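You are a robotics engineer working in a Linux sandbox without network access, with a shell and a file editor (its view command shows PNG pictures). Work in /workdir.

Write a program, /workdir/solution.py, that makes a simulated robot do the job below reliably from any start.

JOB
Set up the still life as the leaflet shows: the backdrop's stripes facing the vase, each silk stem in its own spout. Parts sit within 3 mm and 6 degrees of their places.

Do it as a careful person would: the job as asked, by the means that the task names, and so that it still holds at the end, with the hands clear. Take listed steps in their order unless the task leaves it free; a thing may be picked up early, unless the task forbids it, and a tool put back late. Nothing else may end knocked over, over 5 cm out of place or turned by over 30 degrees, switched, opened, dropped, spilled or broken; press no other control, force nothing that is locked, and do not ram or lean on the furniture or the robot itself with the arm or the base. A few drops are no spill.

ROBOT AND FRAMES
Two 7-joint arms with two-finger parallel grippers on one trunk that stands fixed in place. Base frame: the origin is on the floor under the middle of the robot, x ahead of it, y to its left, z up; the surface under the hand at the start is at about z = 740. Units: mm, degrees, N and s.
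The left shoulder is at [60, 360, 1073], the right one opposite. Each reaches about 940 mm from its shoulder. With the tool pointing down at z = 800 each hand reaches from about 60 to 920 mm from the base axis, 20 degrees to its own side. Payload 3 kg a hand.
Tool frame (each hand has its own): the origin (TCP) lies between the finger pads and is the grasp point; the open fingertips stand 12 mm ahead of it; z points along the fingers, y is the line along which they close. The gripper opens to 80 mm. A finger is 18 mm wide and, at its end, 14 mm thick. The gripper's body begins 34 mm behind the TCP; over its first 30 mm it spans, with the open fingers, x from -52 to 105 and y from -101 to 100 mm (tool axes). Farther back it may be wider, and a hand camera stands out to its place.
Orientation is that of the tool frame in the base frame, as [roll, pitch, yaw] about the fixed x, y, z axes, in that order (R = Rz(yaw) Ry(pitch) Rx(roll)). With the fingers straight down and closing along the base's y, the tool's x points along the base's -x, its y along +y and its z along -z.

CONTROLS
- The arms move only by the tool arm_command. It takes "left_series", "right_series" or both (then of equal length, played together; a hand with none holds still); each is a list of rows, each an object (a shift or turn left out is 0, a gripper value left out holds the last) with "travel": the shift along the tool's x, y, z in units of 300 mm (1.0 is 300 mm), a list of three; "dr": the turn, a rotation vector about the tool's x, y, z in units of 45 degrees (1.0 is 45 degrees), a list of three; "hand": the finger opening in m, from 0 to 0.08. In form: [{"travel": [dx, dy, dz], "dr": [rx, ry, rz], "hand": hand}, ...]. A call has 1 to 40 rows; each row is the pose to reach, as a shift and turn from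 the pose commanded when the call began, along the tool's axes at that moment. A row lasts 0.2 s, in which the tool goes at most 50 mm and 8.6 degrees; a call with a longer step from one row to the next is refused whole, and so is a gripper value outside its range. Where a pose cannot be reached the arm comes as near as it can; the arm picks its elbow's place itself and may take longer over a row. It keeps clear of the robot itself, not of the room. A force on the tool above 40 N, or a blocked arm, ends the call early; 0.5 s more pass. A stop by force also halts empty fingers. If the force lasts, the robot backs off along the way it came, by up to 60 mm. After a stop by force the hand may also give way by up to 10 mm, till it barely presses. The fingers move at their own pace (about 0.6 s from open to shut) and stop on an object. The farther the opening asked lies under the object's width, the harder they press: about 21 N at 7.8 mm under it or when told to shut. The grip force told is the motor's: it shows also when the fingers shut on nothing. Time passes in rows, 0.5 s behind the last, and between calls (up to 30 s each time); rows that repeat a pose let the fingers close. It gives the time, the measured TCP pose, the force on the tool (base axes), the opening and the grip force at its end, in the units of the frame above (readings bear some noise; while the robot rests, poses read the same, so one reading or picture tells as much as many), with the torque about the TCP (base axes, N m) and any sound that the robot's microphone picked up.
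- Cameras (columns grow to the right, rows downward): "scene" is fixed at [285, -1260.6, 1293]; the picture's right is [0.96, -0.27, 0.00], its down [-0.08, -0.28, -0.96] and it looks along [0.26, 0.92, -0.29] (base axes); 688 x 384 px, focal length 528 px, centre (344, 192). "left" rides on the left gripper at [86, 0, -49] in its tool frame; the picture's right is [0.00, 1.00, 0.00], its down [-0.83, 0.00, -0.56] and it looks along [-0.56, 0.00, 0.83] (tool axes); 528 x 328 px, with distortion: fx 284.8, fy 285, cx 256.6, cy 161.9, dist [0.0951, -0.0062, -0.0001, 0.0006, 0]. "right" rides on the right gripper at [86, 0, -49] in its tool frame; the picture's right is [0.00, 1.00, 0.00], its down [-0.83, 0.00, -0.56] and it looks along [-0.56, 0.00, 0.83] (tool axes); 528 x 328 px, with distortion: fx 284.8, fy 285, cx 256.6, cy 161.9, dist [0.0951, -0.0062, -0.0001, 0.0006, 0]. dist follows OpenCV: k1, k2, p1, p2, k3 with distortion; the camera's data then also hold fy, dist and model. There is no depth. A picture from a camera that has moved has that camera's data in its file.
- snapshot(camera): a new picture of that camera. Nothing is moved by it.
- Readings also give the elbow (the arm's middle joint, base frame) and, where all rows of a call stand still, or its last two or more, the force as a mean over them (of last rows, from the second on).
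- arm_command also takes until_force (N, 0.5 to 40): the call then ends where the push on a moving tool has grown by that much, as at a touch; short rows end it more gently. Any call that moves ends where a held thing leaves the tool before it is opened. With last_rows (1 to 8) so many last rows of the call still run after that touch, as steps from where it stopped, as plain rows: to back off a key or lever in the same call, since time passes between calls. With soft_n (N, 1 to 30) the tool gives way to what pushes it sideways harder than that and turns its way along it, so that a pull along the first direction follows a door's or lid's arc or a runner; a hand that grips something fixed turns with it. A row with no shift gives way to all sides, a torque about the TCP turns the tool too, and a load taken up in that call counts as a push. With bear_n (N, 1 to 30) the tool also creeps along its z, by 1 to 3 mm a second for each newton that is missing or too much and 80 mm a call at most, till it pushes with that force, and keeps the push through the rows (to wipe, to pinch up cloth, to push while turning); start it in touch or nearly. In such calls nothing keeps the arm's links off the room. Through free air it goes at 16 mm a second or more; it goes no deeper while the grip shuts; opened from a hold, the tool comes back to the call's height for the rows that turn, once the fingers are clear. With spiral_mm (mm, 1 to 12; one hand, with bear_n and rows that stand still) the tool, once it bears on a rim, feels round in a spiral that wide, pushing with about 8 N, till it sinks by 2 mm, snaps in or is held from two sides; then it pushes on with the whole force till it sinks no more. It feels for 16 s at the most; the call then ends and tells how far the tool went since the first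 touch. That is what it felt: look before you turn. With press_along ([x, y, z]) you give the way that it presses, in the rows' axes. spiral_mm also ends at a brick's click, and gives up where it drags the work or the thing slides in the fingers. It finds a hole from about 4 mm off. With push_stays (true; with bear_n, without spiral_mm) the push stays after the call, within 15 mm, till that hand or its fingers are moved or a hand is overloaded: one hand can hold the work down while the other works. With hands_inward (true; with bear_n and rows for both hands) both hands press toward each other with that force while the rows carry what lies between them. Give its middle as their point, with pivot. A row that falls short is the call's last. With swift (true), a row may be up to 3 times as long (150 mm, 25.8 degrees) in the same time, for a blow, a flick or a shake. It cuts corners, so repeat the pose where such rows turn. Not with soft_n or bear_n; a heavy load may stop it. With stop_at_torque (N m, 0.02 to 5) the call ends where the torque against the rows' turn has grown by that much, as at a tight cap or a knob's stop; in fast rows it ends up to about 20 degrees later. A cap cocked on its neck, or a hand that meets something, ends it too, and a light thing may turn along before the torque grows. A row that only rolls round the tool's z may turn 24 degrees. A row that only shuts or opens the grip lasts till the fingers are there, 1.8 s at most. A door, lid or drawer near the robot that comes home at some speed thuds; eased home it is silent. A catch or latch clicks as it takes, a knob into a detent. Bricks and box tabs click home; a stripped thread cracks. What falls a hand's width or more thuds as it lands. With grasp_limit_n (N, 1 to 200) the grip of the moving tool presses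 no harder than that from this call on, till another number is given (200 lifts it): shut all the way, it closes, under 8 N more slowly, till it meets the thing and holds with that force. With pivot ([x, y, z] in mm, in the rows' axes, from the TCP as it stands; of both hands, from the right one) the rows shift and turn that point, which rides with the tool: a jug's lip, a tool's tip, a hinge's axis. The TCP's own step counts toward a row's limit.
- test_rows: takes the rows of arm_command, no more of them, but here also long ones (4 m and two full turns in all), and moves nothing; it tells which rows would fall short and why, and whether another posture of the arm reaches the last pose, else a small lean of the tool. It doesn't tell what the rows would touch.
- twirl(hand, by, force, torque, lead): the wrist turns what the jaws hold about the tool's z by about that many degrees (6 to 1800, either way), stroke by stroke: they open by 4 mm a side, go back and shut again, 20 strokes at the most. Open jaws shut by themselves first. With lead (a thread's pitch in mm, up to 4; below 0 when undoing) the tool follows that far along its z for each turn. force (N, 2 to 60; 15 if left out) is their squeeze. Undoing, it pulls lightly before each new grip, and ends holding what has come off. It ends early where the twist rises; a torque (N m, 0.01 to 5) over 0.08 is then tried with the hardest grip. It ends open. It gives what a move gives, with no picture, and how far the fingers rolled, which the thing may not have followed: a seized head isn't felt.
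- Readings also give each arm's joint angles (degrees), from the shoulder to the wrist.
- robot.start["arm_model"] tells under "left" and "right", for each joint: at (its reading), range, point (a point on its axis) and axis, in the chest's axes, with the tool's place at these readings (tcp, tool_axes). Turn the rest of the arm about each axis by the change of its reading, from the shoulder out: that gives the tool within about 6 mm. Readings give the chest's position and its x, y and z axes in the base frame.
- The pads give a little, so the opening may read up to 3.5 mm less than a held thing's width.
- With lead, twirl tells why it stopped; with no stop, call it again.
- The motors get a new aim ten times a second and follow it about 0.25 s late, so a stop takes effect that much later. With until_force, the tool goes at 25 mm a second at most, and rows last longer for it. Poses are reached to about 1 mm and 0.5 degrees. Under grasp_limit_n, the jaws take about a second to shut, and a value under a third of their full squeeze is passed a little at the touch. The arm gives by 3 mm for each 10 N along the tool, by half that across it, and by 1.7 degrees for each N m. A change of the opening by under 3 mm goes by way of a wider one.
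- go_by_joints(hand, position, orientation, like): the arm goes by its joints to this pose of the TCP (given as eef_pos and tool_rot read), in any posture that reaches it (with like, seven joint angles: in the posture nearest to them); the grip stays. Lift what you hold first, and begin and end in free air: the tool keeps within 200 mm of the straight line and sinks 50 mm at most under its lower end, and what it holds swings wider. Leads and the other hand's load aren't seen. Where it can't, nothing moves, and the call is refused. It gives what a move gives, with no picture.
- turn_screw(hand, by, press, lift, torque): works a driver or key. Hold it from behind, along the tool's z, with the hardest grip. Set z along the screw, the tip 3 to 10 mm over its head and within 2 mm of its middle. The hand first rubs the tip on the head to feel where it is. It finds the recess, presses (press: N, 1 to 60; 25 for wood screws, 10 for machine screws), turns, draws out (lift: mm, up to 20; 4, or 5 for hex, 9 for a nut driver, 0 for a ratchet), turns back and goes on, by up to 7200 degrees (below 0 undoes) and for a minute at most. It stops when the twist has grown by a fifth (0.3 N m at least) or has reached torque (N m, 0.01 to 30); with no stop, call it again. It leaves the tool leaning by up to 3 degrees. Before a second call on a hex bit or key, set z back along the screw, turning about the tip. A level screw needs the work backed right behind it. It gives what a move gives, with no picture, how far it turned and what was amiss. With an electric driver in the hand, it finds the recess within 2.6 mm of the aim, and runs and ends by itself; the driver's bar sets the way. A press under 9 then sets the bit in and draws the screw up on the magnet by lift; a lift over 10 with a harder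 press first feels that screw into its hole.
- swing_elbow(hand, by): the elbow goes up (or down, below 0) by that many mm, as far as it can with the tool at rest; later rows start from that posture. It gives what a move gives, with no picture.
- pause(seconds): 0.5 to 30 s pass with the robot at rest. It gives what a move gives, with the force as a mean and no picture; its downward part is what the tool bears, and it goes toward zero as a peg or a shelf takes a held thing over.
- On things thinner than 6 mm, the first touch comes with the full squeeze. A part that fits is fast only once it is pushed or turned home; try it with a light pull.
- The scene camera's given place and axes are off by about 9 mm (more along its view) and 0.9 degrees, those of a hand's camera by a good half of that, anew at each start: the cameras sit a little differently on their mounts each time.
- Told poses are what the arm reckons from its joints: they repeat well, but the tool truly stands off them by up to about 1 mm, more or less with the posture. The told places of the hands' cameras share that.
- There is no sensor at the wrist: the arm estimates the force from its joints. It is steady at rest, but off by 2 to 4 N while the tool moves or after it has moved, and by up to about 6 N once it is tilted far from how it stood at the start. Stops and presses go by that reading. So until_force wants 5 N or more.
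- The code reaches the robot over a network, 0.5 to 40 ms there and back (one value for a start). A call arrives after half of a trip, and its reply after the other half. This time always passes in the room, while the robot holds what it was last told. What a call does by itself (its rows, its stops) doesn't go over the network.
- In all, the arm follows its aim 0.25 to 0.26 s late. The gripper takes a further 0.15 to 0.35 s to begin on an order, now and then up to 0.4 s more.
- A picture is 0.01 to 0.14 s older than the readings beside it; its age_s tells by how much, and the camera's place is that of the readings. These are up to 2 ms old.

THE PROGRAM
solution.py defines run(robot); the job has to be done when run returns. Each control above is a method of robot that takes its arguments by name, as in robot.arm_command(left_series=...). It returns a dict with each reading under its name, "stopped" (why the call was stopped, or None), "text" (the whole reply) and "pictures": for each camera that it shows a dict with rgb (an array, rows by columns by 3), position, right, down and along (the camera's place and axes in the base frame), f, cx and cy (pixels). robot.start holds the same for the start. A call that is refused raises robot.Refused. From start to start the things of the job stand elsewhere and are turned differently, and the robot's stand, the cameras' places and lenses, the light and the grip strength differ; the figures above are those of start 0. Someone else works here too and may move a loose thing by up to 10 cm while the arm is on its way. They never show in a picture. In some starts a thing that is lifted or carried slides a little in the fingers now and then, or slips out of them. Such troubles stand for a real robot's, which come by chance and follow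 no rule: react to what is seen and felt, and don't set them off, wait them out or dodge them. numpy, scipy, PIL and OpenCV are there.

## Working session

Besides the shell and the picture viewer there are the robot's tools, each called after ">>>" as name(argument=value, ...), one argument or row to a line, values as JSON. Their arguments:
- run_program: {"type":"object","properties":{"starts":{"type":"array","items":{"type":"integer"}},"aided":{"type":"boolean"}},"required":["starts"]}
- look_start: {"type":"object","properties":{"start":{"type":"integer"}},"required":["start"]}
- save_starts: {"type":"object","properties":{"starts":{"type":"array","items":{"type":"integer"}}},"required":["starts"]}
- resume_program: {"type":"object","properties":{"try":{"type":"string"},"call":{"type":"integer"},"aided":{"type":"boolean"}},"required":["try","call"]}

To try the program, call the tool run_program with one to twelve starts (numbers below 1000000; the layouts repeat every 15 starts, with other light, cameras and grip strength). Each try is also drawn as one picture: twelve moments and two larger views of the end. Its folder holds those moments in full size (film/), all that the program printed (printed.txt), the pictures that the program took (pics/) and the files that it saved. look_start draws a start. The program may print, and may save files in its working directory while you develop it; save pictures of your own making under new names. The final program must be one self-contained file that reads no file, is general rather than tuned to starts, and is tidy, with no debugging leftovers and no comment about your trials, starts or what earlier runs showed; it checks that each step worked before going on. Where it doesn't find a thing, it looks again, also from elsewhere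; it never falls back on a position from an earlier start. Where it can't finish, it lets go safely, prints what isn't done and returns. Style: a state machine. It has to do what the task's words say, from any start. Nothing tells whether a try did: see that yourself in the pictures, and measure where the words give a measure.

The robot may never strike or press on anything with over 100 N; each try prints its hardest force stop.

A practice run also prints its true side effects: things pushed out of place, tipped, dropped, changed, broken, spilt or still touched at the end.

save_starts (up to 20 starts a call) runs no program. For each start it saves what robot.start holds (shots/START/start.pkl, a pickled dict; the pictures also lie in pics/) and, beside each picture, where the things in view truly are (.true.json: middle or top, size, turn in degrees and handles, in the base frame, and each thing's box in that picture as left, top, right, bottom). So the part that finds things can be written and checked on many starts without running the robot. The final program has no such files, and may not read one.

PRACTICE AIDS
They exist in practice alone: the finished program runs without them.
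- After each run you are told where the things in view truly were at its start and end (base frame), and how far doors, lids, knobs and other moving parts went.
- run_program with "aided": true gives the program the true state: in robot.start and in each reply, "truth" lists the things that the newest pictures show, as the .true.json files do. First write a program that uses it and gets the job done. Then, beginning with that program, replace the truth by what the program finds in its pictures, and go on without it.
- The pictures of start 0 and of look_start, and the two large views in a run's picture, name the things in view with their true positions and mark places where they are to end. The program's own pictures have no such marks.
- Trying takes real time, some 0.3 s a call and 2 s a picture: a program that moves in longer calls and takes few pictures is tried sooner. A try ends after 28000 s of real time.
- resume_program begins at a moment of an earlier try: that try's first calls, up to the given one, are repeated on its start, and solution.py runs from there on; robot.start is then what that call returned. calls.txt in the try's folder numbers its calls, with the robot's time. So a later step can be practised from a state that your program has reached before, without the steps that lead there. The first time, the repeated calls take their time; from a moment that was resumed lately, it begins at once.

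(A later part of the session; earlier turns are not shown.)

```bash
cd /workdir/dev; cat src/a_head.py src/b_arm.py src/c_view.py
```

```text
"""Sets up the still life in the leaflet's order: backdrop, vase, lid, rose, daisy, poppy, sprig, fern.

Units are mm, degrees and N. A pose is a 4 x 4 matrix in the base frame.
"""
import contextlib
import copy
import itertools

import cv2
import numpy as np
from scipy.ndimage import map_coordinates
from scipy.spatial.distance import cdist
from scipy.spatial.transform import Rotation

X, Y, Z = np.eye(3)
HANDS = ("left", "right")


class Trouble(Exception):
    """A step did not work out."""


class Barred(Trouble):
    """The robot would not make a move."""


# ---------------------------------------------------------------- geometry

def norm(v):
    return np.linalg.norm(v, axis=-1)


def unit(v):
    v = np.asarray(v, float)
    return v / np.maximum(norm(v), 1e-9)[..., None]


def turn(axis, deg):
    """Rotation matrices about one unit axis, for an angle or an array of angles."""
    x, y, z = axis
    k = np.array([[0, -z, y], [z, 0, -x], [-y, x, 0.0]])
    a = np.radians(deg)[..., None, None] if np.ndim(deg) else np.radians(deg)
    return np.eye(3) + np.sin(a) * k + (1 - np.cos(a)) * (k @ k)


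def from_rotvec(v):
    return Rotation.from_rotvec(v, degrees=True).as_matrix()


def rotvec(R):
    return Rotation.from_matrix(R[:3, :3]).as_rotvec(degrees=True)


def pose(p=(0, 0, 0), R=np.eye(3)):
    T = np.eye(4)
    T[:3, :3], T[:3, 3] = R, p
    return T


def inv(T):
    return np.linalg.inv(T)


def apply(T, points):
    return np.asarray(points, float) @ T[:3, :3].T + T[:3, 3]


def shifted(T, by):
    return pose(T[:3, 3] + by, T[:3, :3])


def axes(z, x):
    """The rotation with this z axis and its x axis as near to x as can be."""
    z = unit(z)
    x = unit(x - z * np.dot(x, z))
    return np.c_[x, np.cross(z, x), z]


def angle(a, b):
    return np.degrees(np.arccos(np.clip(np.sum(unit(a) * unit(b), -1), -1, 1)))


def gap(A, B):
    """Distance and angle between two poses."""
    return norm(A[:3, 3] - B[:3, 3]), norm(rotvec(A[:3, :3].T @ B[:3, :3]))


def between(A, B, s):
    return pose(A[:3, 3] + s * (B[:3, 3] - A[:3, 3]), A[:3, :3] @ from_rotvec(s * rotvec(inv(A) @ B)))


def line(a, b, step):
    a, b = np.asarray(a, float), np.asarray(b, float)
    return np.linspace(a, b, max(2, int(np.ceil(norm(b - a) / step)) + 1))


def oval(rx, ry, z, n=32):
    a = np.linspace(0, 2 * np.pi, n, endpoint=False)
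    return np.c_[rx * np.cos(a), ry * np.sin(a), np.full(n, float(z))]


def corners(low, high):
    return np.array(list(itertools.product(*zip(low, high))), float)


def lattice(low, high, step):
    spans = [np.linspace(a, b, int(np.ceil((b - a) / step)) + 1) for a, b in zip(low, high)]
    return np.stack(np.meshgrid(*spans, indexing="ij"), -1).reshape(-1, len(spans))


# ---------------------------------------------------------------- the arms

def angle_about(axis, a, b):
    a = a - (a @ axis)[..., None] * axis
    b = b - (b @ axis)[..., None] * axis
    return np.degrees(np.arctan2(np.cross(a, b) @ axis, (a * b).sum(-1)))


def two_turns(w1, w2, a, b):
    """Both pairs of angles with turn(w1, t1) turn(w2, t2) a = b, for axes square to each other."""
    a = a + 0 * b
    u, v = b @ w1, a @ w2
    rest = (b * b).sum(-1) - u * u - v * v
    side = np.sqrt(np.where(rest >= 0, rest, np.nan))
    for sign in (1, -1):
        mid = u[..., None] * w1 + v[..., None] * w2 + sign * side[..., None] * np.cross(w1, w2)
        yield angle_about(w1, mid, b), angle_about(w2, a, mid)


class Chain:
    """The joints of one arm, kept as they stand when all read zero."""

    # Balls round the links: link, place from the shoulder (y to the inner side), radius.
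    BALLS = np.array([
        (0, 0, 0, -290, 105), (0, 0, 0, -190, 75), (0, 0, 0, -100, 70), (0, 0, 55, 0, 72), (0, 0, -55, 0, 72),
        (1, 0, 0, 90, 70), (1, 0, 0, 160, 64), (2, 10, 0, 230, 66), (2, 82, 52, 316, 64), (2, 82, -52, 316, 64),
        (3, 30, 0, 380, 68), (3, 0, 0, 440, 62), (4, 0, 15, 500, 60), (4, 0, 55, 560, 50), (4, 0, 75, 620, 45),
        (4, 0, 68, 700, 58), (5, 0, 0, 700, 58), (5, -45, 0, 700, 56), (5, -88, 0, 680, 52), (5, -88, 0, 725, 50)])

    def __init__(self, model, chest):
        self.limits = np.array(model["range"])
        self.axis = unit(np.array(model["axis"]) @ chest[:3, :3].T)
        self.point = apply(chest, model["point"])
        tool = chest @ pose(model["tcp"], axes(model["tool_axes"][2], np.array(model["tool_axes"][0])))
        R, t = self.links(-np.array(model["at"]))
        self.axis = np.einsum("kij,kj->ki", R, self.axis)
        self.point = np.einsum("kij,kj->ki", R, self.point) + t
        self.tool = pose(t[6], R[6]) @ tool
        self.ball_link = self.BALLS[:, 0].astype(int)
        self.ball_place = self.point[0] + self.BALLS[:, 1:4] * [1, -np.sign(self.point[0, 1]), 1]

    def links(self, q):
        q = np.asarray(q, float)
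        R, t, Rs, ts = np.eye(3), np.zeros(3), [], []
        for k in range(7):
            S = turn(self.axis[k], q[..., k])
            t = t + (R @ (self.point[k] - S @ self.point[k])[..., None])[..., 0]
            R = R @ S
            Rs.append(R), ts.append(t)
        return np.stack(Rs, -3), np.stack(ts, -2)

    def place(self, q):
        """The tool's place and axes and the middles of the balls, for rows of joint angles."""
        R, t = self.links(q)
        balls = np.einsum("nkij,kj->nki", R[:, self.ball_link], self.ball_place) + t[:, self.ball_link]
        return R[:, 6] @ self.tool[:3, 3] + t[:, 6], R[:, 6] @ self.tool[:3, :3], balls

    def tool_at(self, q):
        p, R, _ = self.place(np.array([q]))
        return pose(p[0], R[0])

    def slack(self, q):
        """Degrees left to the nearest joint stop or to the stretched arm."""
        ends = np.minimum(q - self.limits[:, 0], self.limits[:, 1] - q).min(-1)
        return np.minimum(ends, q[..., 3] - 33)

    def wrists(self, poses):
        """For each tool pose, the wrist's place nearest to the shoulder, and how much farther the arm could stretch."""
        c, way = self.point, poses[:, :3, 2]
        flange = poses[:, :3, 3] - (self.tool[2, 3] - c[4, 2]) * way
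        wrist = flange + norm(c[6, :2] - c[4, :2]) * unit(np.cross(np.cross(way, c[0] - flange), way))
        return wrist, norm(c[3] - c[0]) + norm(c[4] - c[3]) - norm(wrist - c[0])

    def postures(self, T):
        """All joint angles that put the tool at T, for a range of angles of the last joint."""
        w, c = self.axis, self.point
        q7 = np.arange(*self.limits[6], 3.0)
        whole = T @ inv(self.tool)
        R6 = whole[:3, :3] @ turn(w[6], -q7)
        wrist = apply(whole, c[6]) + R6 @ (c[4] - c[6])
        a, b = c[4] - c[3], c[0] - c[3]
        cos = (a @ a + b @ b - norm(wrist - c[0]) ** 2) / (2 * norm(a) * norm(b))
        q4 = (angle_about(w[3], a, b) - np.degrees(np.arccos(np.where(abs(cos) < 1, cos, np.nan)))) % 360
        R4 = turn(w[3], q4)
        from_wrist = np.einsum("kji,kj->ki", R6, c[0] - wrist)
        from_forearm = np.einsum("kji,j->ki", R4, b) - a
        found = []
        for q5, q6 in two_turns(w[4], w[5], from_wrist, from_forearm):
            R3 = R6 @ turn(w[5], -q6) @ turn(w[4], -q5) @ R4.transpose(0, 2, 1)
            for q1, q2 in two_turns(w[0], w[1], w[2], R3 @ w[2]):
                rest = turn(w[1], -q2) @ turn(w[0], -q1) @ R3
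                found.append(np.c_[q1, q2, angle_about(w[2], w[1], rest @ w[1]), q4, q5, q6, q7])
        q = np.concatenate(found)
        q = q[np.isfinite(q).all(1)]
        return q[self.slack(q) > 4]

    def follow(self, q, T):
        """The posture at T that the arm slides into from q, or None."""
        p, R, _ = self.place(np.array([q]))
        for _ in range(8):
            Rs, ts = self.links(q)
            axis = np.einsum("kij,kj->ki", Rs, self.axis)
            arm = p[0] - np.einsum("kij,kj->ki", Rs, self.point) - ts
            J = np.r_[np.radians(np.cross(axis, arm)).T, 5 * axis.T]
            error = np.r_[T[:3, 3] - p[0], 5 * rotvec(T[:3, :3] @ R[0].T)]
            if norm(error) < 0.5:
                return q if self.slack(q) > 3 else None
            q = q + np.clip(J.T @ np.linalg.solve(J @ J.T + 0.02 * np.eye(6), error), -12, 12)
            p, R, _ = self.place(np.array([q]))
        return None


def balls(points, radius):
    points = np.reshape(points, (-1, 3))
    return np.c_[points, np.full(len(points), float(radius))]


NOTHING = np.zeros((0, 4))
PALM = np.concatenate([
    balls(lattice((0, -81, -100), (0, 81, -54), 23), 21), balls(lattice((-12, -78, -40), (12, 78, -40), 24), 6),
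    balls(lattice((-40, -6, -74), (-40, 6, -54), 20), 14), balls(line((35, 0, -92), (75, 0, -74), 15), 9),
    balls((93, 0, -66), 22), balls([(0, 0, -122), (0, 0, -155)], 46), balls([(0, 68, -135), (0, -68, -135)], 26)])
FINGER = np.concatenate([balls(lattice((-5.3, 4, -4), (5.3, 10, 8), 6), 4),
                         balls([(0, 10, -11), (0, 14, -19), (0, 16, -28)], 10)])
TOOL_DOWN = axes(-Z, -X)
FULL_FORCE = 200
CAMERA = pose((86, 0, -49), axes((-0.5625, 0, 0.8268), Y))


def finger_balls(opening):
    finger = FINGER + [0, opening / 2, 0, 0]
    return np.r_[finger, finger * [1, -1, 1, 1]]


def hand_balls(opening, load=NOTHING):
    return np.concatenate([PALM, finger_balls(opening), load])


def block(T, low, high, rounding=0.0):
    """An obstacle: a box in the frame T, grown all round by rounding."""
    low, high = np.array(low, float), np.array(high, float)
    return T @ pose((low + high) / 2), (high - low) / 2, rounding


class Space:
    """What an arm has to keep clear of: blocks, and balls for the other arm."""

    def __init__(self, blocks, others=NOTHING):
        self.blocks, self.others = list(blocks), others
        self.axes = np.concatenate([b[0][:3, :3] for b in blocks], axis=1).astype(np.float32)
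        self.offsets = np.concatenate([b[0][:3, 3] @ b[0][:3, :3] for b in blocks]).astype(np.float32)
        self.halves = np.concatenate([b[1] for b in blocks]).astype(np.float32)
        self.rounding = np.array([b[2] for b in blocks], np.float32)

    def distance(self, points, spare=0.0):
        """From each point to the nearest thing; the other arm counts as spare mm nearer."""
        flat = points.reshape(-1, 3).astype(np.float32)
        d = np.abs(flat @ self.axes - self.offsets) - self.halves
        x, y, z = d[:, 0::3], d[:, 1::3], d[:, 2::3]
        outside = np.sqrt(np.maximum(x, 0) ** 2 + np.maximum(y, 0) ** 2 + np.maximum(z, 0) ** 2)
        d = (outside + np.minimum(np.maximum(np.maximum(x, y), z), 0) - self.rounding).min(1)
        if len(self.others):
            d = np.minimum(d, (cdist(flat, self.others[:, :3]) - self.others[:, 3]).min(1) - spare)
        return d.reshape(points.shape[:-1])

    def around(self, points, reach):
        """The same without the blocks that are far from all these points."""
        low, high = points.min(0), points.max(0)
        near = [b for b in self.blocks
                if norm(np.maximum(abs(apply(inv(b[0]), (low + high) / 2)) - b[1], 0)) < reach + norm(high - low) / 2 + b[2]]
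        return Space(near or self.blocks, self.others)

    def hand_room(self, poses, hand):
        poses, rooms = np.reshape(poses, (-1, 4, 4)), []
        for some in np.array_split(poses, len(poses) * len(hand) // 8000 + 1):
            points = hand[:, :3] @ some[:, :3, :3].transpose(0, 2, 1) + some[:, None, :3, 3]
            rooms.append((self.distance(points, 15) - hand[:, 3]).min(1))
        return np.concatenate(rooms)

    def hidden(self, eyes, targets, short=25):
        """For each eye, the share of the targets with something in between."""
        eyes, which = np.unique(np.round(eyes), axis=0, return_inverse=True)
        shares = []
        for eye in eyes:
            ends = targets + unit(eye - targets) * short
            points = ends + np.linspace(0, 1, 40)[:, None, None] ** 1.5 * (eye - ends)
            shares.append(np.mean(self.distance(points).min(0) < 2.5))
        return np.array(shares)[which.ravel()]


class Arm:
    """One arm with its hand and camera: its readings, its planning and its moves."""

    WEIGHTS = np.array([1.5, 1.5, 1.2, 1.2, 0.7, 0.7, 0.4])

    def __init__(self, robot, name, readings):
        self.robot, self.name, self.readings = robot, name, readings
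        chest = pose(readings["chest position"], np.array(readings["chest axes"]).T)
        self.chain = Chain(robot.start["arm_model"][name], chest)
        self.mount, self.white = np.eye(4), np.ones(3)
        self.load, self.force = NOTHING, FULL_FORCE
        self.settled, self.aim, self.home = True, self.T, self.q
        self.random = np.random.default_rng(0)

    @property
    def T(self):
        R = Rotation.from_euler("xyz", self.readings[self.name + "_tool_rot"], degrees=True).as_matrix()
        return pose(self.readings[self.name + "_eef_pos"], R)

    @property
    def q(self):
        return np.array(self.readings[self.name + "_joint angles"])

    @property
    def opening(self):
        return self.readings[self.name + "_opening"]

    @property
    def hand(self):
        return hand_balls(self.opening, self.load)

    def body(self, q=None, hand=None):
        """Balls round the whole arm."""
        hand = self.hand if hand is None else hand
        p, R, links = self.chain.place(np.array([self.q if q is None else q]))
        return np.r_[np.c_[links[0], Chain.BALLS[:, 4]], np.c_[hand[:, :3] @ R[0].T + p[0], hand[:, 3]]]

    def link_room(self, q, space):
        """How far the links keep from the room, and the hand with its load from its own arm."""
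        p, R, links = self.chain.place(q)
        radii = Chain.BALLS[:, 4]
        room = (space.distance(links[:, 5:], 15) - radii[5:]).min(1)
        tips = np.r_[[(0, 85, -75), (0, -85, -75), (93, 0, -66), (0, 0, 0)], self.load[::len(self.load) // 12 + 1, :3]]
        tips = tips @ R.transpose(0, 2, 1) + p[:, None]
        own = norm(tips[:, :, None] - links[:, None, :16]) - radii[:16] - 35
        wrist = norm(links[:, 15:, None] - links[:, None, :6]) - radii[:6] - 70
        return np.minimum(room, np.minimum(own.min((1, 2)), wrist.min((1, 2))))

    def room(self, q, space, hand):
        p, R, _ = self.chain.place(q)
        points = hand[:, :3] @ R.transpose(0, 2, 1) + p[:, None]
        return np.minimum(self.link_room(q, space), (space.distance(points, 15) - hand[:, 3]).min(1))

    def posture(self, poses, space, near=None, margin=6, key=0):
        """The best postures for going through these poses in straight lines, and their cost. key: the tightest pose."""
        q = self.chain.postures(poses[key])
        if not len(q):
            return None
        near = self.q if near is None else near
        room = self.link_room(q, space)
        wrist_line = np.maximum(0, 14 - abs(q[:, 5])) * np.maximum(0, 1 - abs(abs(q[:, 4]) - 90) / 40)
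        cost = (0.25 * norm((q - near) * self.WEIGHTS) + 2.5 * np.maximum(0, 25 - self.chain.slack(q))
                + np.maximum(0, 50 - room) + 4 * np.maximum(0, 16 - room) + 0.15 * abs(q[:, 2]) + 0.1 * abs(q[:, 0])
< truncated lines 364-562 >
... self.T = self.told @ mount
        self.f = np.array([picture["f"], picture.get("fy", picture["f"])])
        self.centre = np.array([picture["cx"], picture["cy"]])
        self.dist = np.array(picture.get("dist", np.zeros(5)), float)
        self.size = np.array(self.raw.shape[1::-1])
        self.open_to = np.full(self.raw.shape[:2], 1e4, np.float32)
        self.channels = {}

    @property
    def eye(self):
        return self.T[:3, 3]

    def carried(self, motion):
        """The same picture as a view of a thing that has made this motion since."""
        view = copy.copy(self)
        view.T = motion @ self.T
        return view

    def behind(self, spheres):
        """The same view without what these balls cover."""
        view = copy.copy(self)
        view.open_to = self.open_to.copy()
        depth = self.depth(spheres[:, :3])
        for k in np.nonzero(depth > spheres[:, 3] + 10)[0]:
            middle = np.clip(self.project(spheres[k, :3]), -3000, 3000).astype(int)
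            mask = cv2.circle(np.zeros(self.open_to.shape, np.uint8), middle.tolist(),
                              int(self.f[0] * spheres[k, 3] / depth[k] + 2), 1, -1)
            np.minimum(view.open_to, depth[k] - spheres[k, 3], out=view.open_to, where=mask > 0)
        return view

    def depth(self, points):
        return (points - self.eye) @ self.T[:3, 2]

    def project(self, points):
        c = (np.asarray(points, float) - self.eye) @ self.T[:3, :3]
        z = np.maximum(c[..., 2], 1.0)
        x, y = c[..., 0] / z, c[..., 1] / z
        r = np.minimum(x * x + y * y, 2.0)
        k1, k2, p1, p2, k3 = self.dist
        g = 1 + r * (k1 + r * (k2 + r * k3))
        bent = [x * g + 2 * p1 * x * y + p2 * (r + 2 * x * x), y * g + p1 * (r + 2 * y * y) + 2 * p2 * x * y]
        return np.stack(bent, -1) * self.f + self.centre

    def rays(self, pixels):
        K = np.array([[self.f[0], 0, self.centre[0]], [0, self.f[1], self.centre[1]], [0, 0, 1]])
        flat = cv2.undistortPoints(np.asarray(pixels, float).reshape(-1, 1, 2), K, self.dist).reshape(-1, 2)
        return unit(np.c_[flat, np.ones(len(flat))] @ self.T[:3, :3].T)

    def at(self, image, pixels):
        return map_coordinates(image, [pixels[..., 1], pixels[..., 0]], order=1, mode="nearest")

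    def shows(self, pixels, depth):
        """Which points lie in the picture with no known thing before them."""
        inside = ((pixels >= 2) & (pixels < self.size - 3)).all(-1) & (depth > 30)
        i = np.where(inside[..., None], pixels + 0.5, 0).astype(int)
        return inside & (self.open_to[i[..., 1], i[..., 0]] > depth)

    def sample(self, image, points):
        """The picture's values at these points, and which of them are in view."""
        pixels = self.project(points)
        i = np.clip(pixels + 0.5, 0, self.size - 1).astype(int)
        return image[i[..., 1], i[..., 0]], self.shows(pixels, self.depth(points))

    def hull(self, points, border):
        """The pixels that a convex thing covers."""
        points, mask = points[self.depth(points) > 5], np.zeros(self.open_to.shape, np.uint8)
        if len(points) > 2:
            hull = cv2.convexHull(np.clip(self.project(points), -3000, 3000).astype(np.int32))
            cv2.polylines(cv2.fillConvexPoly(mask, hull, 1), [hull], True, 1, 2 * border + 1)
        return mask > 0

    def cover(self, blocks):
        """Notes how far the view is open before it meets these blocks."""
        rays = self.rays(lattice((0, 0), self.size - 1, 3))
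        reach = np.full(len(rays), 1e4)
        for T, half, _ in blocks:
            start, way = apply(inv(T), self.eye), rays @ T[:3, :3] + 1e-9
            one, two = (-half - start) / way, (half - start) / way
            enter, leave = np.minimum(one, two).max(1), np.maximum(one, two).min(1)
            reach = np.where((enter < leave) & (enter > 0), np.minimum(reach, enter + 14), reach)
        reach = (reach * (rays @ self.T[:3, 2])).reshape(-(-(self.size[0] - 1) // 3) + 1, -1).T
        self.open_to = np.minimum(self.open_to, cv2.resize(cv2.dilate(reach.astype(np.float32), None), tuple(self.size)))

    def channel(self, name):
        """A picture of how much each pixel has of one colour, little changed by shade."""
        if name not in self.channels:
            r, g, b = cv2.GaussianBlur(self.raw / self.white, (0, 0), 0.6).transpose(2, 0, 1)
            total = r + g + b + 30
            if name in HUES:
                red, yellow, near, far, grown = HUES[name]
                image = ramp(np.hypot((r - g) / total - red, (g - b) / total - yellow), far, near)
                self.channels[name] = cv2.dilate(image, None, iterations=grown)
            else:
                self.channels[name] = {
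                    "dark": lambda: -0.3 * np.log(total),
                    "white": lambda: 0.3 * np.log((np.minimum(np.minimum(r, g), b) + 20) / (np.median(b) + 20)),
                    "blue": lambda: (b - (r + g) / 2) / total,
                    "green": lambda: (g - np.maximum(r, b)) / total,
                    "yellow": lambda: (np.minimum(r, g) - b) / total,
                    "stalk": lambda: ramp(cv2.dilate(self.channel("green"), None), 0.01, 0.045),
                    "glaze": lambda: ramp(self.channel("blue"), 0.08, 0.16),
                }[name]()
        return self.channels[name]


class Shape:
    """A part's looks: convex pieces whose outline shows in one colour, and marks on it.

    A mark is (points, colour, width, facing): a band of that width, or with width 0 an edge
    with the colour on its left as seen from the side it faces.
    """

    def __init__(self, pieces, colour, marks=(), step=4.0):
        self.pieces, self.colour, self.marks, self.step = pieces, colour, marks, step

    def outline(self, view, T):
        """Points on the outline, with the outward direction in the picture."""
        hulls, found = [], []
        for piece in self.pieces:
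            points = apply(T, piece)
            pixels = view.project(points)
            order = cv2.convexHull(pixels.astype(np.float32), returnPoints=False)[:, 0]
            ring = points[np.r_[order, order[0]]]
            hulls.append(np.cross(ring[:-1] - view.eye, ring[1:] - view.eye))
            run = np.r_[0, np.cumsum(norm(np.diff(ring, axis=0)))]
            stops = np.arange(self.step / 2, run[-1], self.step)
            k = np.searchsorted(run, stops) - 1
            along = unit(ring[k + 1] - ring[k])
            found.append((ring[k] + along * (stops - run[k])[:, None], along))
        points, along = (np.concatenate(x) for x in zip(*found))
        sight = points - view.eye
        beside = sight + 0.4 * unit(np.cross(along, sight))
        covered = np.any([(beside @ planes.T > 0).all(1) for planes in hulls], axis=0)
        return points[~covered], -along[~covered]

    def is_filled(self, T, views):
        """Whether the colour between its edges bears it out."""
        return True

    def features(self, view, T):
        if self.pieces:
            yield (*self.outline(view, T), self.colour, 0)
        for points, colour, width, facing in self.marks:
            points, along = apply(T, points[0]), points[1] @ T[:3, :3].T
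            seen = unit(view.eye - points) @ (T[:3, :3] @ facing) > 0.2
            yield points[seen], along[seen], colour, width


class Rod(Shape):
    """A green stem along z between two heights, with some leaf blades. Its ends count if they are its true ends."""

    def __init__(self, low, high, tip=False, neck=False, blades=()):
        super().__init__(blades, "green", step=3)
        self.heights = np.arange(low + 2, high - 1, 2.0)
        self.ends = [(low, -1)] * tip + [(high, 1)] * neck

    def is_filled(self, T, views):
        points = T[:3, 3] + self.heights[4:-1, None] * T[:3, 2]
        green = np.concatenate([values[seen] for values, seen in (v.sample(v.channel("stalk"), points) for v in views)])
        return green.sum() > 0.55 * len(green)

    def features(self, view, T):
        axis = T[:3, 2]
        middles = T[:3, 3] + self.heights[:, None] * axis
        side = STEM_RADIUS * unit(np.cross(axis, middles - view.eye))
        points, along = [middles + side, middles - side], [-axis + 0 * side, axis + 0 * side]
        for height, outward in self.ends:
            sight = unit(T[:3, 3] + height * axis - view.eye)
            side = unit(np.cross(axis, sight))
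            if outward < 0 or sight @ axis > -0.35:
                rim = 1.6 * np.sign(sight @ axis) * np.cross(side, axis) * (outward < 0)
                points.append(T[:3, 3] + height * axis + rim + np.linspace(-0.6, 0.6, 4)[:, None] * side)
                along.append(np.tile(outward * side, (4, 1)))
        yield np.concatenate(points), np.concatenate(along), "green", 0
        yield from super().features(view, T)


def curve(*strands):
    """Points along some polylines, with their directions."""
    return (np.concatenate([(s[1:] + s[:-1]) / 2 for s in strands]),
            np.concatenate([unit(np.diff(s, axis=0)) for s in strands]))


def loop(points):
    return np.r_[points, points[:1]]


def feel_edges(view, points, along, colour, width, reach):
    """Looks across each model point for its edge or band, up to reach pixels away.

    Returns the points in view, the pixels' change across the edge per mm, the offsets and strengths.
    """
    pixels = view.project(points)
    seen = view.shows(pixels, view.depth(points))
    points, along, pixels = points[seen], along[seen], pixels[seen]
    tangent = unit(view.project(points + 0.1 * along) - pixels)
    normal = np.c_[-tangent[:, 1], tangent[:, 0]]
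    slope = np.stack([((view.project(points + 0.1 * e) - pixels) * normal).sum(1) for e in np.eye(3)], 1) / 0.1
    steps = np.arange(-reach - 0.5, reach + 0.6, 0.5)
    spots = pixels[:, None] + steps[None, :, None] * normal[:, None]
    image = view.channel(colour)

    def profile(offset):
        at = spots + (normal * np.reshape(offset, (-1, 1)))[:, None]
        return sum(view.at(image, at + s * tangent[:, None]) for s in (-1, 0, 1)) / 3

    if width:
        half = np.maximum(width / 2 * norm(slope), 0.9)
        fall, rise = profile(half - 1) - profile(half + 1), profile(1 - half) - profile(-half - 1)
        response = (fall + rise) / 2 - 0.25 * abs(fall - rise)
    else:
        response = profile(-1) - profile(1)
    response = response * view.shows(spots, view.depth(points)[:, None] - 30 * (view.depth(points)[:, None] > 90))
    best = np.argmax((response * (1 - 0.4 * (steps / (reach + 0.5)) ** 2))[:, 1:-1], 1) + 1
    a, b, c = (response[np.arange(len(points)), best + k] for k in (-1, 0, 1))
    bend = np.minimum(a + c - 2 * b, -1e-9)
    offset = steps[best] + 0.5 * np.clip((a - c) / (2 * bend), -1, 1)
    return points, slope, offset, np.maximum(b, 0)


def measure(shape, T, view, reach):
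    found = [feel_edges(view, *feature, reach) for feature in shape.features(view, T)]
    weights = [np.minimum(f[3] / max(np.quantile(f[3], 0.5), 0.008), 1) ** 2 if len(f[3]) else f[3] for f in found]
    points, slope, offset, strength = (np.concatenate(x) for x in zip(*found))
    return points, slope, offset, np.concatenate(weights) * np.where(strength > 0.012, 1, 0.15)


def edges_met(shape, T, view):
    """For each point of a shape that is in view, whether its edge is found there."""
    _, _, offset, weight = measure(shape, T, view, 2)
    return (abs(offset) < 1.0) & (weight > 0.15)


def fit(shape, T, views, spread, reaches=(8, 5, 3, 2, 2), wobble=0.0, mount=None):
    """Moves a shape from T onto its edges in the views; returns its pose and the share of edges met.

    spread: how far it may be off, along and about its own axes. wobble: how far each camera may be
    off its told place; the views are corrected. mount: how far all may be off alike on their mount.
    """
    sway = [wobble] * 3 + [wobble / 6] * 3
    sigma = np.maximum(np.r_[spread, np.zeros(6) if mount is None else mount, sway * len(views)], 1e-4)
    x = np.zeros(len(sigma))
    start, placed, share = T, [v.T for v in views], 0.0
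    for reach in reaches:
        rows, offsets, weights = [], [], []
        for k, view in enumerate(views):
            points, slope, offset, weight = measure(shape, T, view, reach)
            J = np.zeros((len(points), len(x)))
            for first, frame, sign in ((0, T, 1), (6, view.T, -1), (12 + 6 * k, view.T, -1)):
                J[:, first:first + 3] = sign * slope @ frame[:3, :3]
                J[:, first + 3:first + 6] = sign * np.radians(np.cross(points - frame[:3, 3], slope) @ frame[:3, :3])
            rows.append(J), offsets.append(offset), weights.append(weight)
        J, offset, weight = np.concatenate(rows), np.concatenate(offsets), np.concatenate(weights)
        if len(J) < 8:
            return T, 0.0
        step = np.zeros(len(x))
        for scale in np.geomspace(reach, reach / 5, 5):
            w = weight / (1 + ((offset - J @ step) / scale) ** 2) ** 2 / (0.5 + scale) ** 2
            step = np.linalg.solve((J.T * w) @ J + np.diag(sigma ** -2.0), (J.T * w) @ offset - x / sigma ** 2)
        x += step
        moves = [pose(m[:3], from_rotvec(m[3:])) for m in x.reshape(-1, 6)]
        T = start @ moves[0]
        for view, before, move in zip(views, placed, moves[2:]):
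            view.T = before @ moves[1] @ move
        share = float(np.mean((abs(offset - J @ step) < 1.0) & (weight > 0.15)))
    if mount is not None:
        return T, share, moves[1]
    return T, share


def evidence(views, poses, probes):
    """For each pose, how well the colours at its probe points bear it out. A probe is (points, colour, weight)."""
    poses, score = np.asarray(poses), np.zeros(len(poses))
    for points, colour, weight in probes:
        places = points @ poses[:, :3, :3].transpose(0, 2, 1) + poses[:, None, :3, 3]
        middles = places.mean(1)
        total, count = np.zeros(places.shape[:2]), np.zeros(places.shape[:2])
        for view in views:
            near = (abs(view.project(middles) - view.centre) < view.size / 2 + 90).all(1)
            values, seen = view.sample(view.channel(colour), places[near])
            total[near] += values * seen
            count[near] += seen
        score = score + weight * (total / (count + 0.5)).mean(1)
    return score


def peaks(poses, scores, count, apart):
    """The best poses that keep apart from each other."""
    scores, best = scores.copy(), []
    while len(best) < count and scores.max() > 0:
        best.append(poses[np.argmax(scores)])
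        scores[norm(poses[:, :3, 3] - best[-1][:3, 3]) < apart] = 0
    return best


def spread_out(frame, low, high, step, yaws=(0,)):
    """Upright poses all over a box."""
    places = lattice(low, high, step)
    poses = np.repeat(np.array([pose(R=turn(Z, yaw)) for yaw in yaws])[:, None], len(places), 1)
    poses[:, :, :3, 3] = places
    return frame @ poses.reshape(-1, 4, 4)
```

```bash
cd /workdir/dev; sed -n 250,433p src/b_arm.py; sed -n 1,22p src/c_view.py
```

```text
        near = self.q if near is None else near
        room = self.link_room(q, space)
        wrist_line = np.maximum(0, 14 - abs(q[:, 5])) * np.maximum(0, 1 - abs(abs(q[:, 4]) - 90) / 40)
        cost = (0.25 * norm((q - near) * self.WEIGHTS) + 2.5 * np.maximum(0, 25 - self.chain.slack(q))
                + np.maximum(0, 50 - room) + 4 * np.maximum(0, 16 - room) + 0.15 * abs(q[:, 2]) + 0.1 * abs(q[:, 0])
                + 2 * wrist_line)
        tried = []
        for k in np.argsort(cost):
            if room[k] < margin or any(norm(q[k] - other) < 25 for other in tried):
                continue
            tried.append(q[k])
            before, after = self.trace(q[k], poses[key::-1]), self.trace(q[k], poses[key:])
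            if before is not None and after is not None:
                path = np.r_[before[:0:-1], after]
                if self.link_room(path, space).min() > min(room[k], max(margin, 12)) - 3:
                    return path, cost[k] + 2 * max(0, 15 - self.chain.slack(path).min())
            if len(tried) > 3:
                break
        return None

    def trace(self, q, poses):
        path = [q]
        for A, B in zip(poses, poses[1:]):
            distance, turned = gap(A, B)
            for s in np.linspace(0, 1, int(max(distance / 40, turned / 12)) + 2)[1:]:
                q = self.chain.follow(path[-1], between(A, B, s))
                if q is None or abs(q - path[-1]).max() > 28:
                    return None
                path.append(q)

    def route(self, goal, space, bounds=None):
        """Postures to go through by the joints, as far from everything as can be found.

        bounds: two corners of a box in which the load is to stay, if it can.
        """
        hand, start = self.hand, self.q
        ends = np.array([start, goal])
        tight = self.room(ends, space, hand)

        def load_at(q):
            p, R, _ = self.chain.place(q)
            return R @ self.load[:, :3].mean(0) + p

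        def free(a, b, margin):
            q = np.linspace(a, b, int(norm((b - a) * self.WEIGHTS) / 2.5) + 2)
            if bounded and not (abs(load_at(q) - (box.max(0) + box.min(0)) / 2) < np.ptp(box, axis=0) / 2 + 15).all():
                return False
            away = norm((q[:, None] - ends) * self.WEIGHTS)
            need = np.minimum(margin, (tight - 3 + 0.8 * away).min(1))
            return all((self.room(q[k::4], space, hand) > need[k::4]).all() for k in range(min(4, len(q))))

        attempts = [(35, 120, False), (22, 400, False), (12, 700, False)]
        if bounds is not None:
            box, attempts = np.r_[bounds, load_at(ends)], [(35, 120, True), (22, 400, True)] + attempts[1:]
        for margin, tries, bounded in attempts:
            path = ends if free(start, goal, margin) else self.grow(ends, lambda a, b: free(a, b, margin), tries)
            if path is not None:
                short = [0]
                while short[-1] < len(path) - 1:
                    later = range(len(path) - 1, short[-1], -1)
                    short.append(next(k for k in later if k == short[-1] + 1 or free(path[short[-1]], path[k], margin)))
                return [path[k] for k in short[1:]]
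        return None

    def grow(self, ends, free, tries):
        """Grows a tree of free joint moves from either end till the two meet."""
        trees = [[(end, None)] for end in ends]
        for tree in trees:
            T = self.chain.tool_at(tree[0][0])
            for by in (70 * Z, 140 * Z - 30 * X, 240 * Z - 70 * X, -80 * T[:3, 2], 60 * Z - 140 * T[:3, 2]):
                path = self.trace(tree[0][0], [T, shifted(T, by)])
                if path is not None and free(path[0], path[-1]):
                    tree.append((path[-1], 0))
        pairs = sorted(itertools.product(*(range(len(tree)) for tree in trees)), key=sum)[1:]
        low, high = self.chain.limits.T + [[8], [-8]]
        for k in range(tries):
            if pairs:
                meeting = pairs.pop(0)
            else:
                one, other = trees[k % 2], trees[1 - k % 2]
                aim = ends[0] + self.random.random() * (ends[1] - ends[0]) + self.random.normal(0, 15 + k / 12, 7)
                aim = np.clip(aim, np.maximum(low, [-999, -999, -999, 42, -999, -999, -999]), high)
                parent = np.argmin([norm((q - aim) * self.WEIGHTS) for q, _ in one])
                step = aim - one[parent][0]
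                q = one[parent][0] + step * min(1, 45 / norm(step * self.WEIGHTS))
                if not free(one[parent][0], q):
                    continue
                one.append((q, parent))
                meeting = (len(one) - 1, np.argmin([norm((x - q) * self.WEIGHTS) for x, _ in other]))[::1 - 2 * (k % 2)]
            if free(trees[0][meeting[0]][0], trees[1][meeting[1]][0]):
                halves = [[], []]
                for half, tree, node in zip(halves, trees, meeting):
                    while node is not None:
                        half.append(tree[node][0])
                        node = tree[node][1]
                return halves[0][::-1] + halves[1]
        return None

    def note(self, reply):
        self.readings.update({k: v for k, v in reply.items() if k != "pictures"})
        return reply.get("stopped")

    def travel(self, route, T):
        """Goes through free air along a route that ends at the pose T.

        A load goes in short swings, since on long ones the robot may choose a way of its own.
        """
        stops = []
        for a, b in zip([self.q] + route, route):
            count = int(abs(b - a).max() // 45) + 1 if len(self.load) else 1
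            stops += list(np.linspace(a, b, count + 1)[1:])
        for q in stops[:-1]:
            self.swing(q, self.chain.tool_at(q))
        self.swing(route[-1], T)

    def swing(self, q, T, splits=3):
        start = self.q
        if abs(q - start).max() < 0.3:
            return
        try:
            orientation = Rotation.from_matrix(T[:3, :3]).as_euler("xyz", degrees=True)
            stopped = self.note(self.robot.go_by_joints(
                hand=self.name, position=T[:3, 3].tolist(), orientation=orientation.tolist(), like=q.tolist()))
        except self.robot.Refused as why:
            if not splits:
                raise Barred(f"the {self.name} arm refuses a move: {why}")
            middle = (start + q) / 2
            self.swing(middle, self.chain.tool_at(middle), splits - 1)
            return self.swing(q, T, splits - 1)
        self.settled, self.aim = False, self.T if stopped else T
        if stopped or gap(self.T, T)[0] > 10:
            raise Trouble(f"the {self.name} arm was stopped on its way: {stopped}")

    def slide(self, *poses, speed=100, opening=None, hold=0, **options):
        """Moves the tool through poses in straight lines; returns why it was stopped, if it was."""
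        path = []
        for A, B in zip((self.aim,) + poses, poses):
            distance, turned = gap(A, B)
            count = int(np.ceil(max(distance / (0.2 * speed), turned / min(7.5, 0.06 * speed), 1)))
            path += [between(A, B, (k + 1) / count) for k in range(count)]
        while len(path) + hold > 40:
            path = path[::-2][::-1]
        rows = [{"travel": (T[:3, 3] / 300).tolist(), "dr": (rotvec(T) / 45).tolist()}
                for T in inv(self.aim) @ np.array(path + path[-1:] * hold)]
        if opening is not None:
            rows[0]["hand"] = float(np.clip(opening, 0, 80)) / 1000
        stopped = self.note(self.robot.arm_command(**{self.name + "_series": rows}, **options))
        if stopped and "on the row's line" in stopped:
            passed = [between(A, B, s) for A, B in zip([self.aim] + path, path) for s in np.linspace(0, 1, 9)]
            self.aim = min(passed, key=lambda T: norm(T[:3, 3] - self.T[:3, 3]))
        else:
            self.aim = self.T if stopped else poses[-1]
        self.settled = hold >= 3 and not stopped
        return stopped

    def aiming_at(self, T):
        """The pose to ask for so that the tool, which hangs a little askew, comes to T."""
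        return pose(T[:3, 3], (self.aim @ inv(self.T) @ T)[:3, :3])

    def grip(self, opening, force=None):
        """Sets the fingers and, if it is given, their greatest force from now on; returns what they read."""
        options = {} if force in (None, self.force) else {"grasp_limit_n": force}
        self.force = force or self.force
        self.slide(self.aim, opening=opening, hold=4 if self.force == FULL_FORCE else 9, **options)
        return self.opening

    def wait(self, seconds):
        self.note(self.robot.pause(seconds=seconds))
        self.settled = True

    def settle(self):
        if not self.settled:
            self.wait(0.5)

    def look(self, blocks, spheres):
        """A picture from the hand at rest, without what these things and its own fingers cover."""
        self.settle()
        view = View(self.robot.snapshot(camera=self.name)["pictures"][self.name], self.mount, self.white)
        view.cover(blocks)
        for side in (1, -1):
            for low, high in (((-10, -1, -7), (10, 16, 13)), ((-11, 4, -40), (11, 28, -5))):
                view.open_to[view.hull(apply(self.T, (corners(low, high) + Y * self.opening / 2) * [1, side, 1]), 4)] = 0
        return view.behind(spheres)

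# ---------------------------------------------------------------- pictures and model fitting

# Hues: shares of red over green and of green over blue, the distances at which they fade, pixels to grow by.
HUES = {"rose": (0.25, -0.08, 0.07, 0.11, 0), "poppy": (0.28, 0.18, 0.08, 0.14, 0), "daisy": (0.08, 0.27, 0.05, 0.1, 1),
        "fern": (-0.19, 0.17, 0.07, 0.12, 0), "sprig": (-0.065, 0.3, 0.06, 0.11, 0), "china": (0.004, 0.008, 0.016, 0.03, 0)}


def ramp(x, zero, one):
    return np.clip((x - zero) / (one - zero), 0, 1)


class View:
    """One picture with its camera. Colours are balanced so that the stage is neutral."""

    def __init__(self, picture, mount=np.eye(4), white=np.ones(3)):
        self.raw = picture["rgb"].astype(np.float32)
        self.white = np.asarray(white, np.float32)
        self.told = pose(picture["position"], axes(picture["along"], np.array(picture["right"], float)))
        self.T = self.told @ mount
        self.f = np.array([picture["f"], picture.get("fy", picture["f"])])
        self.centre = np.array([picture["cx"], picture["cy"]])
```

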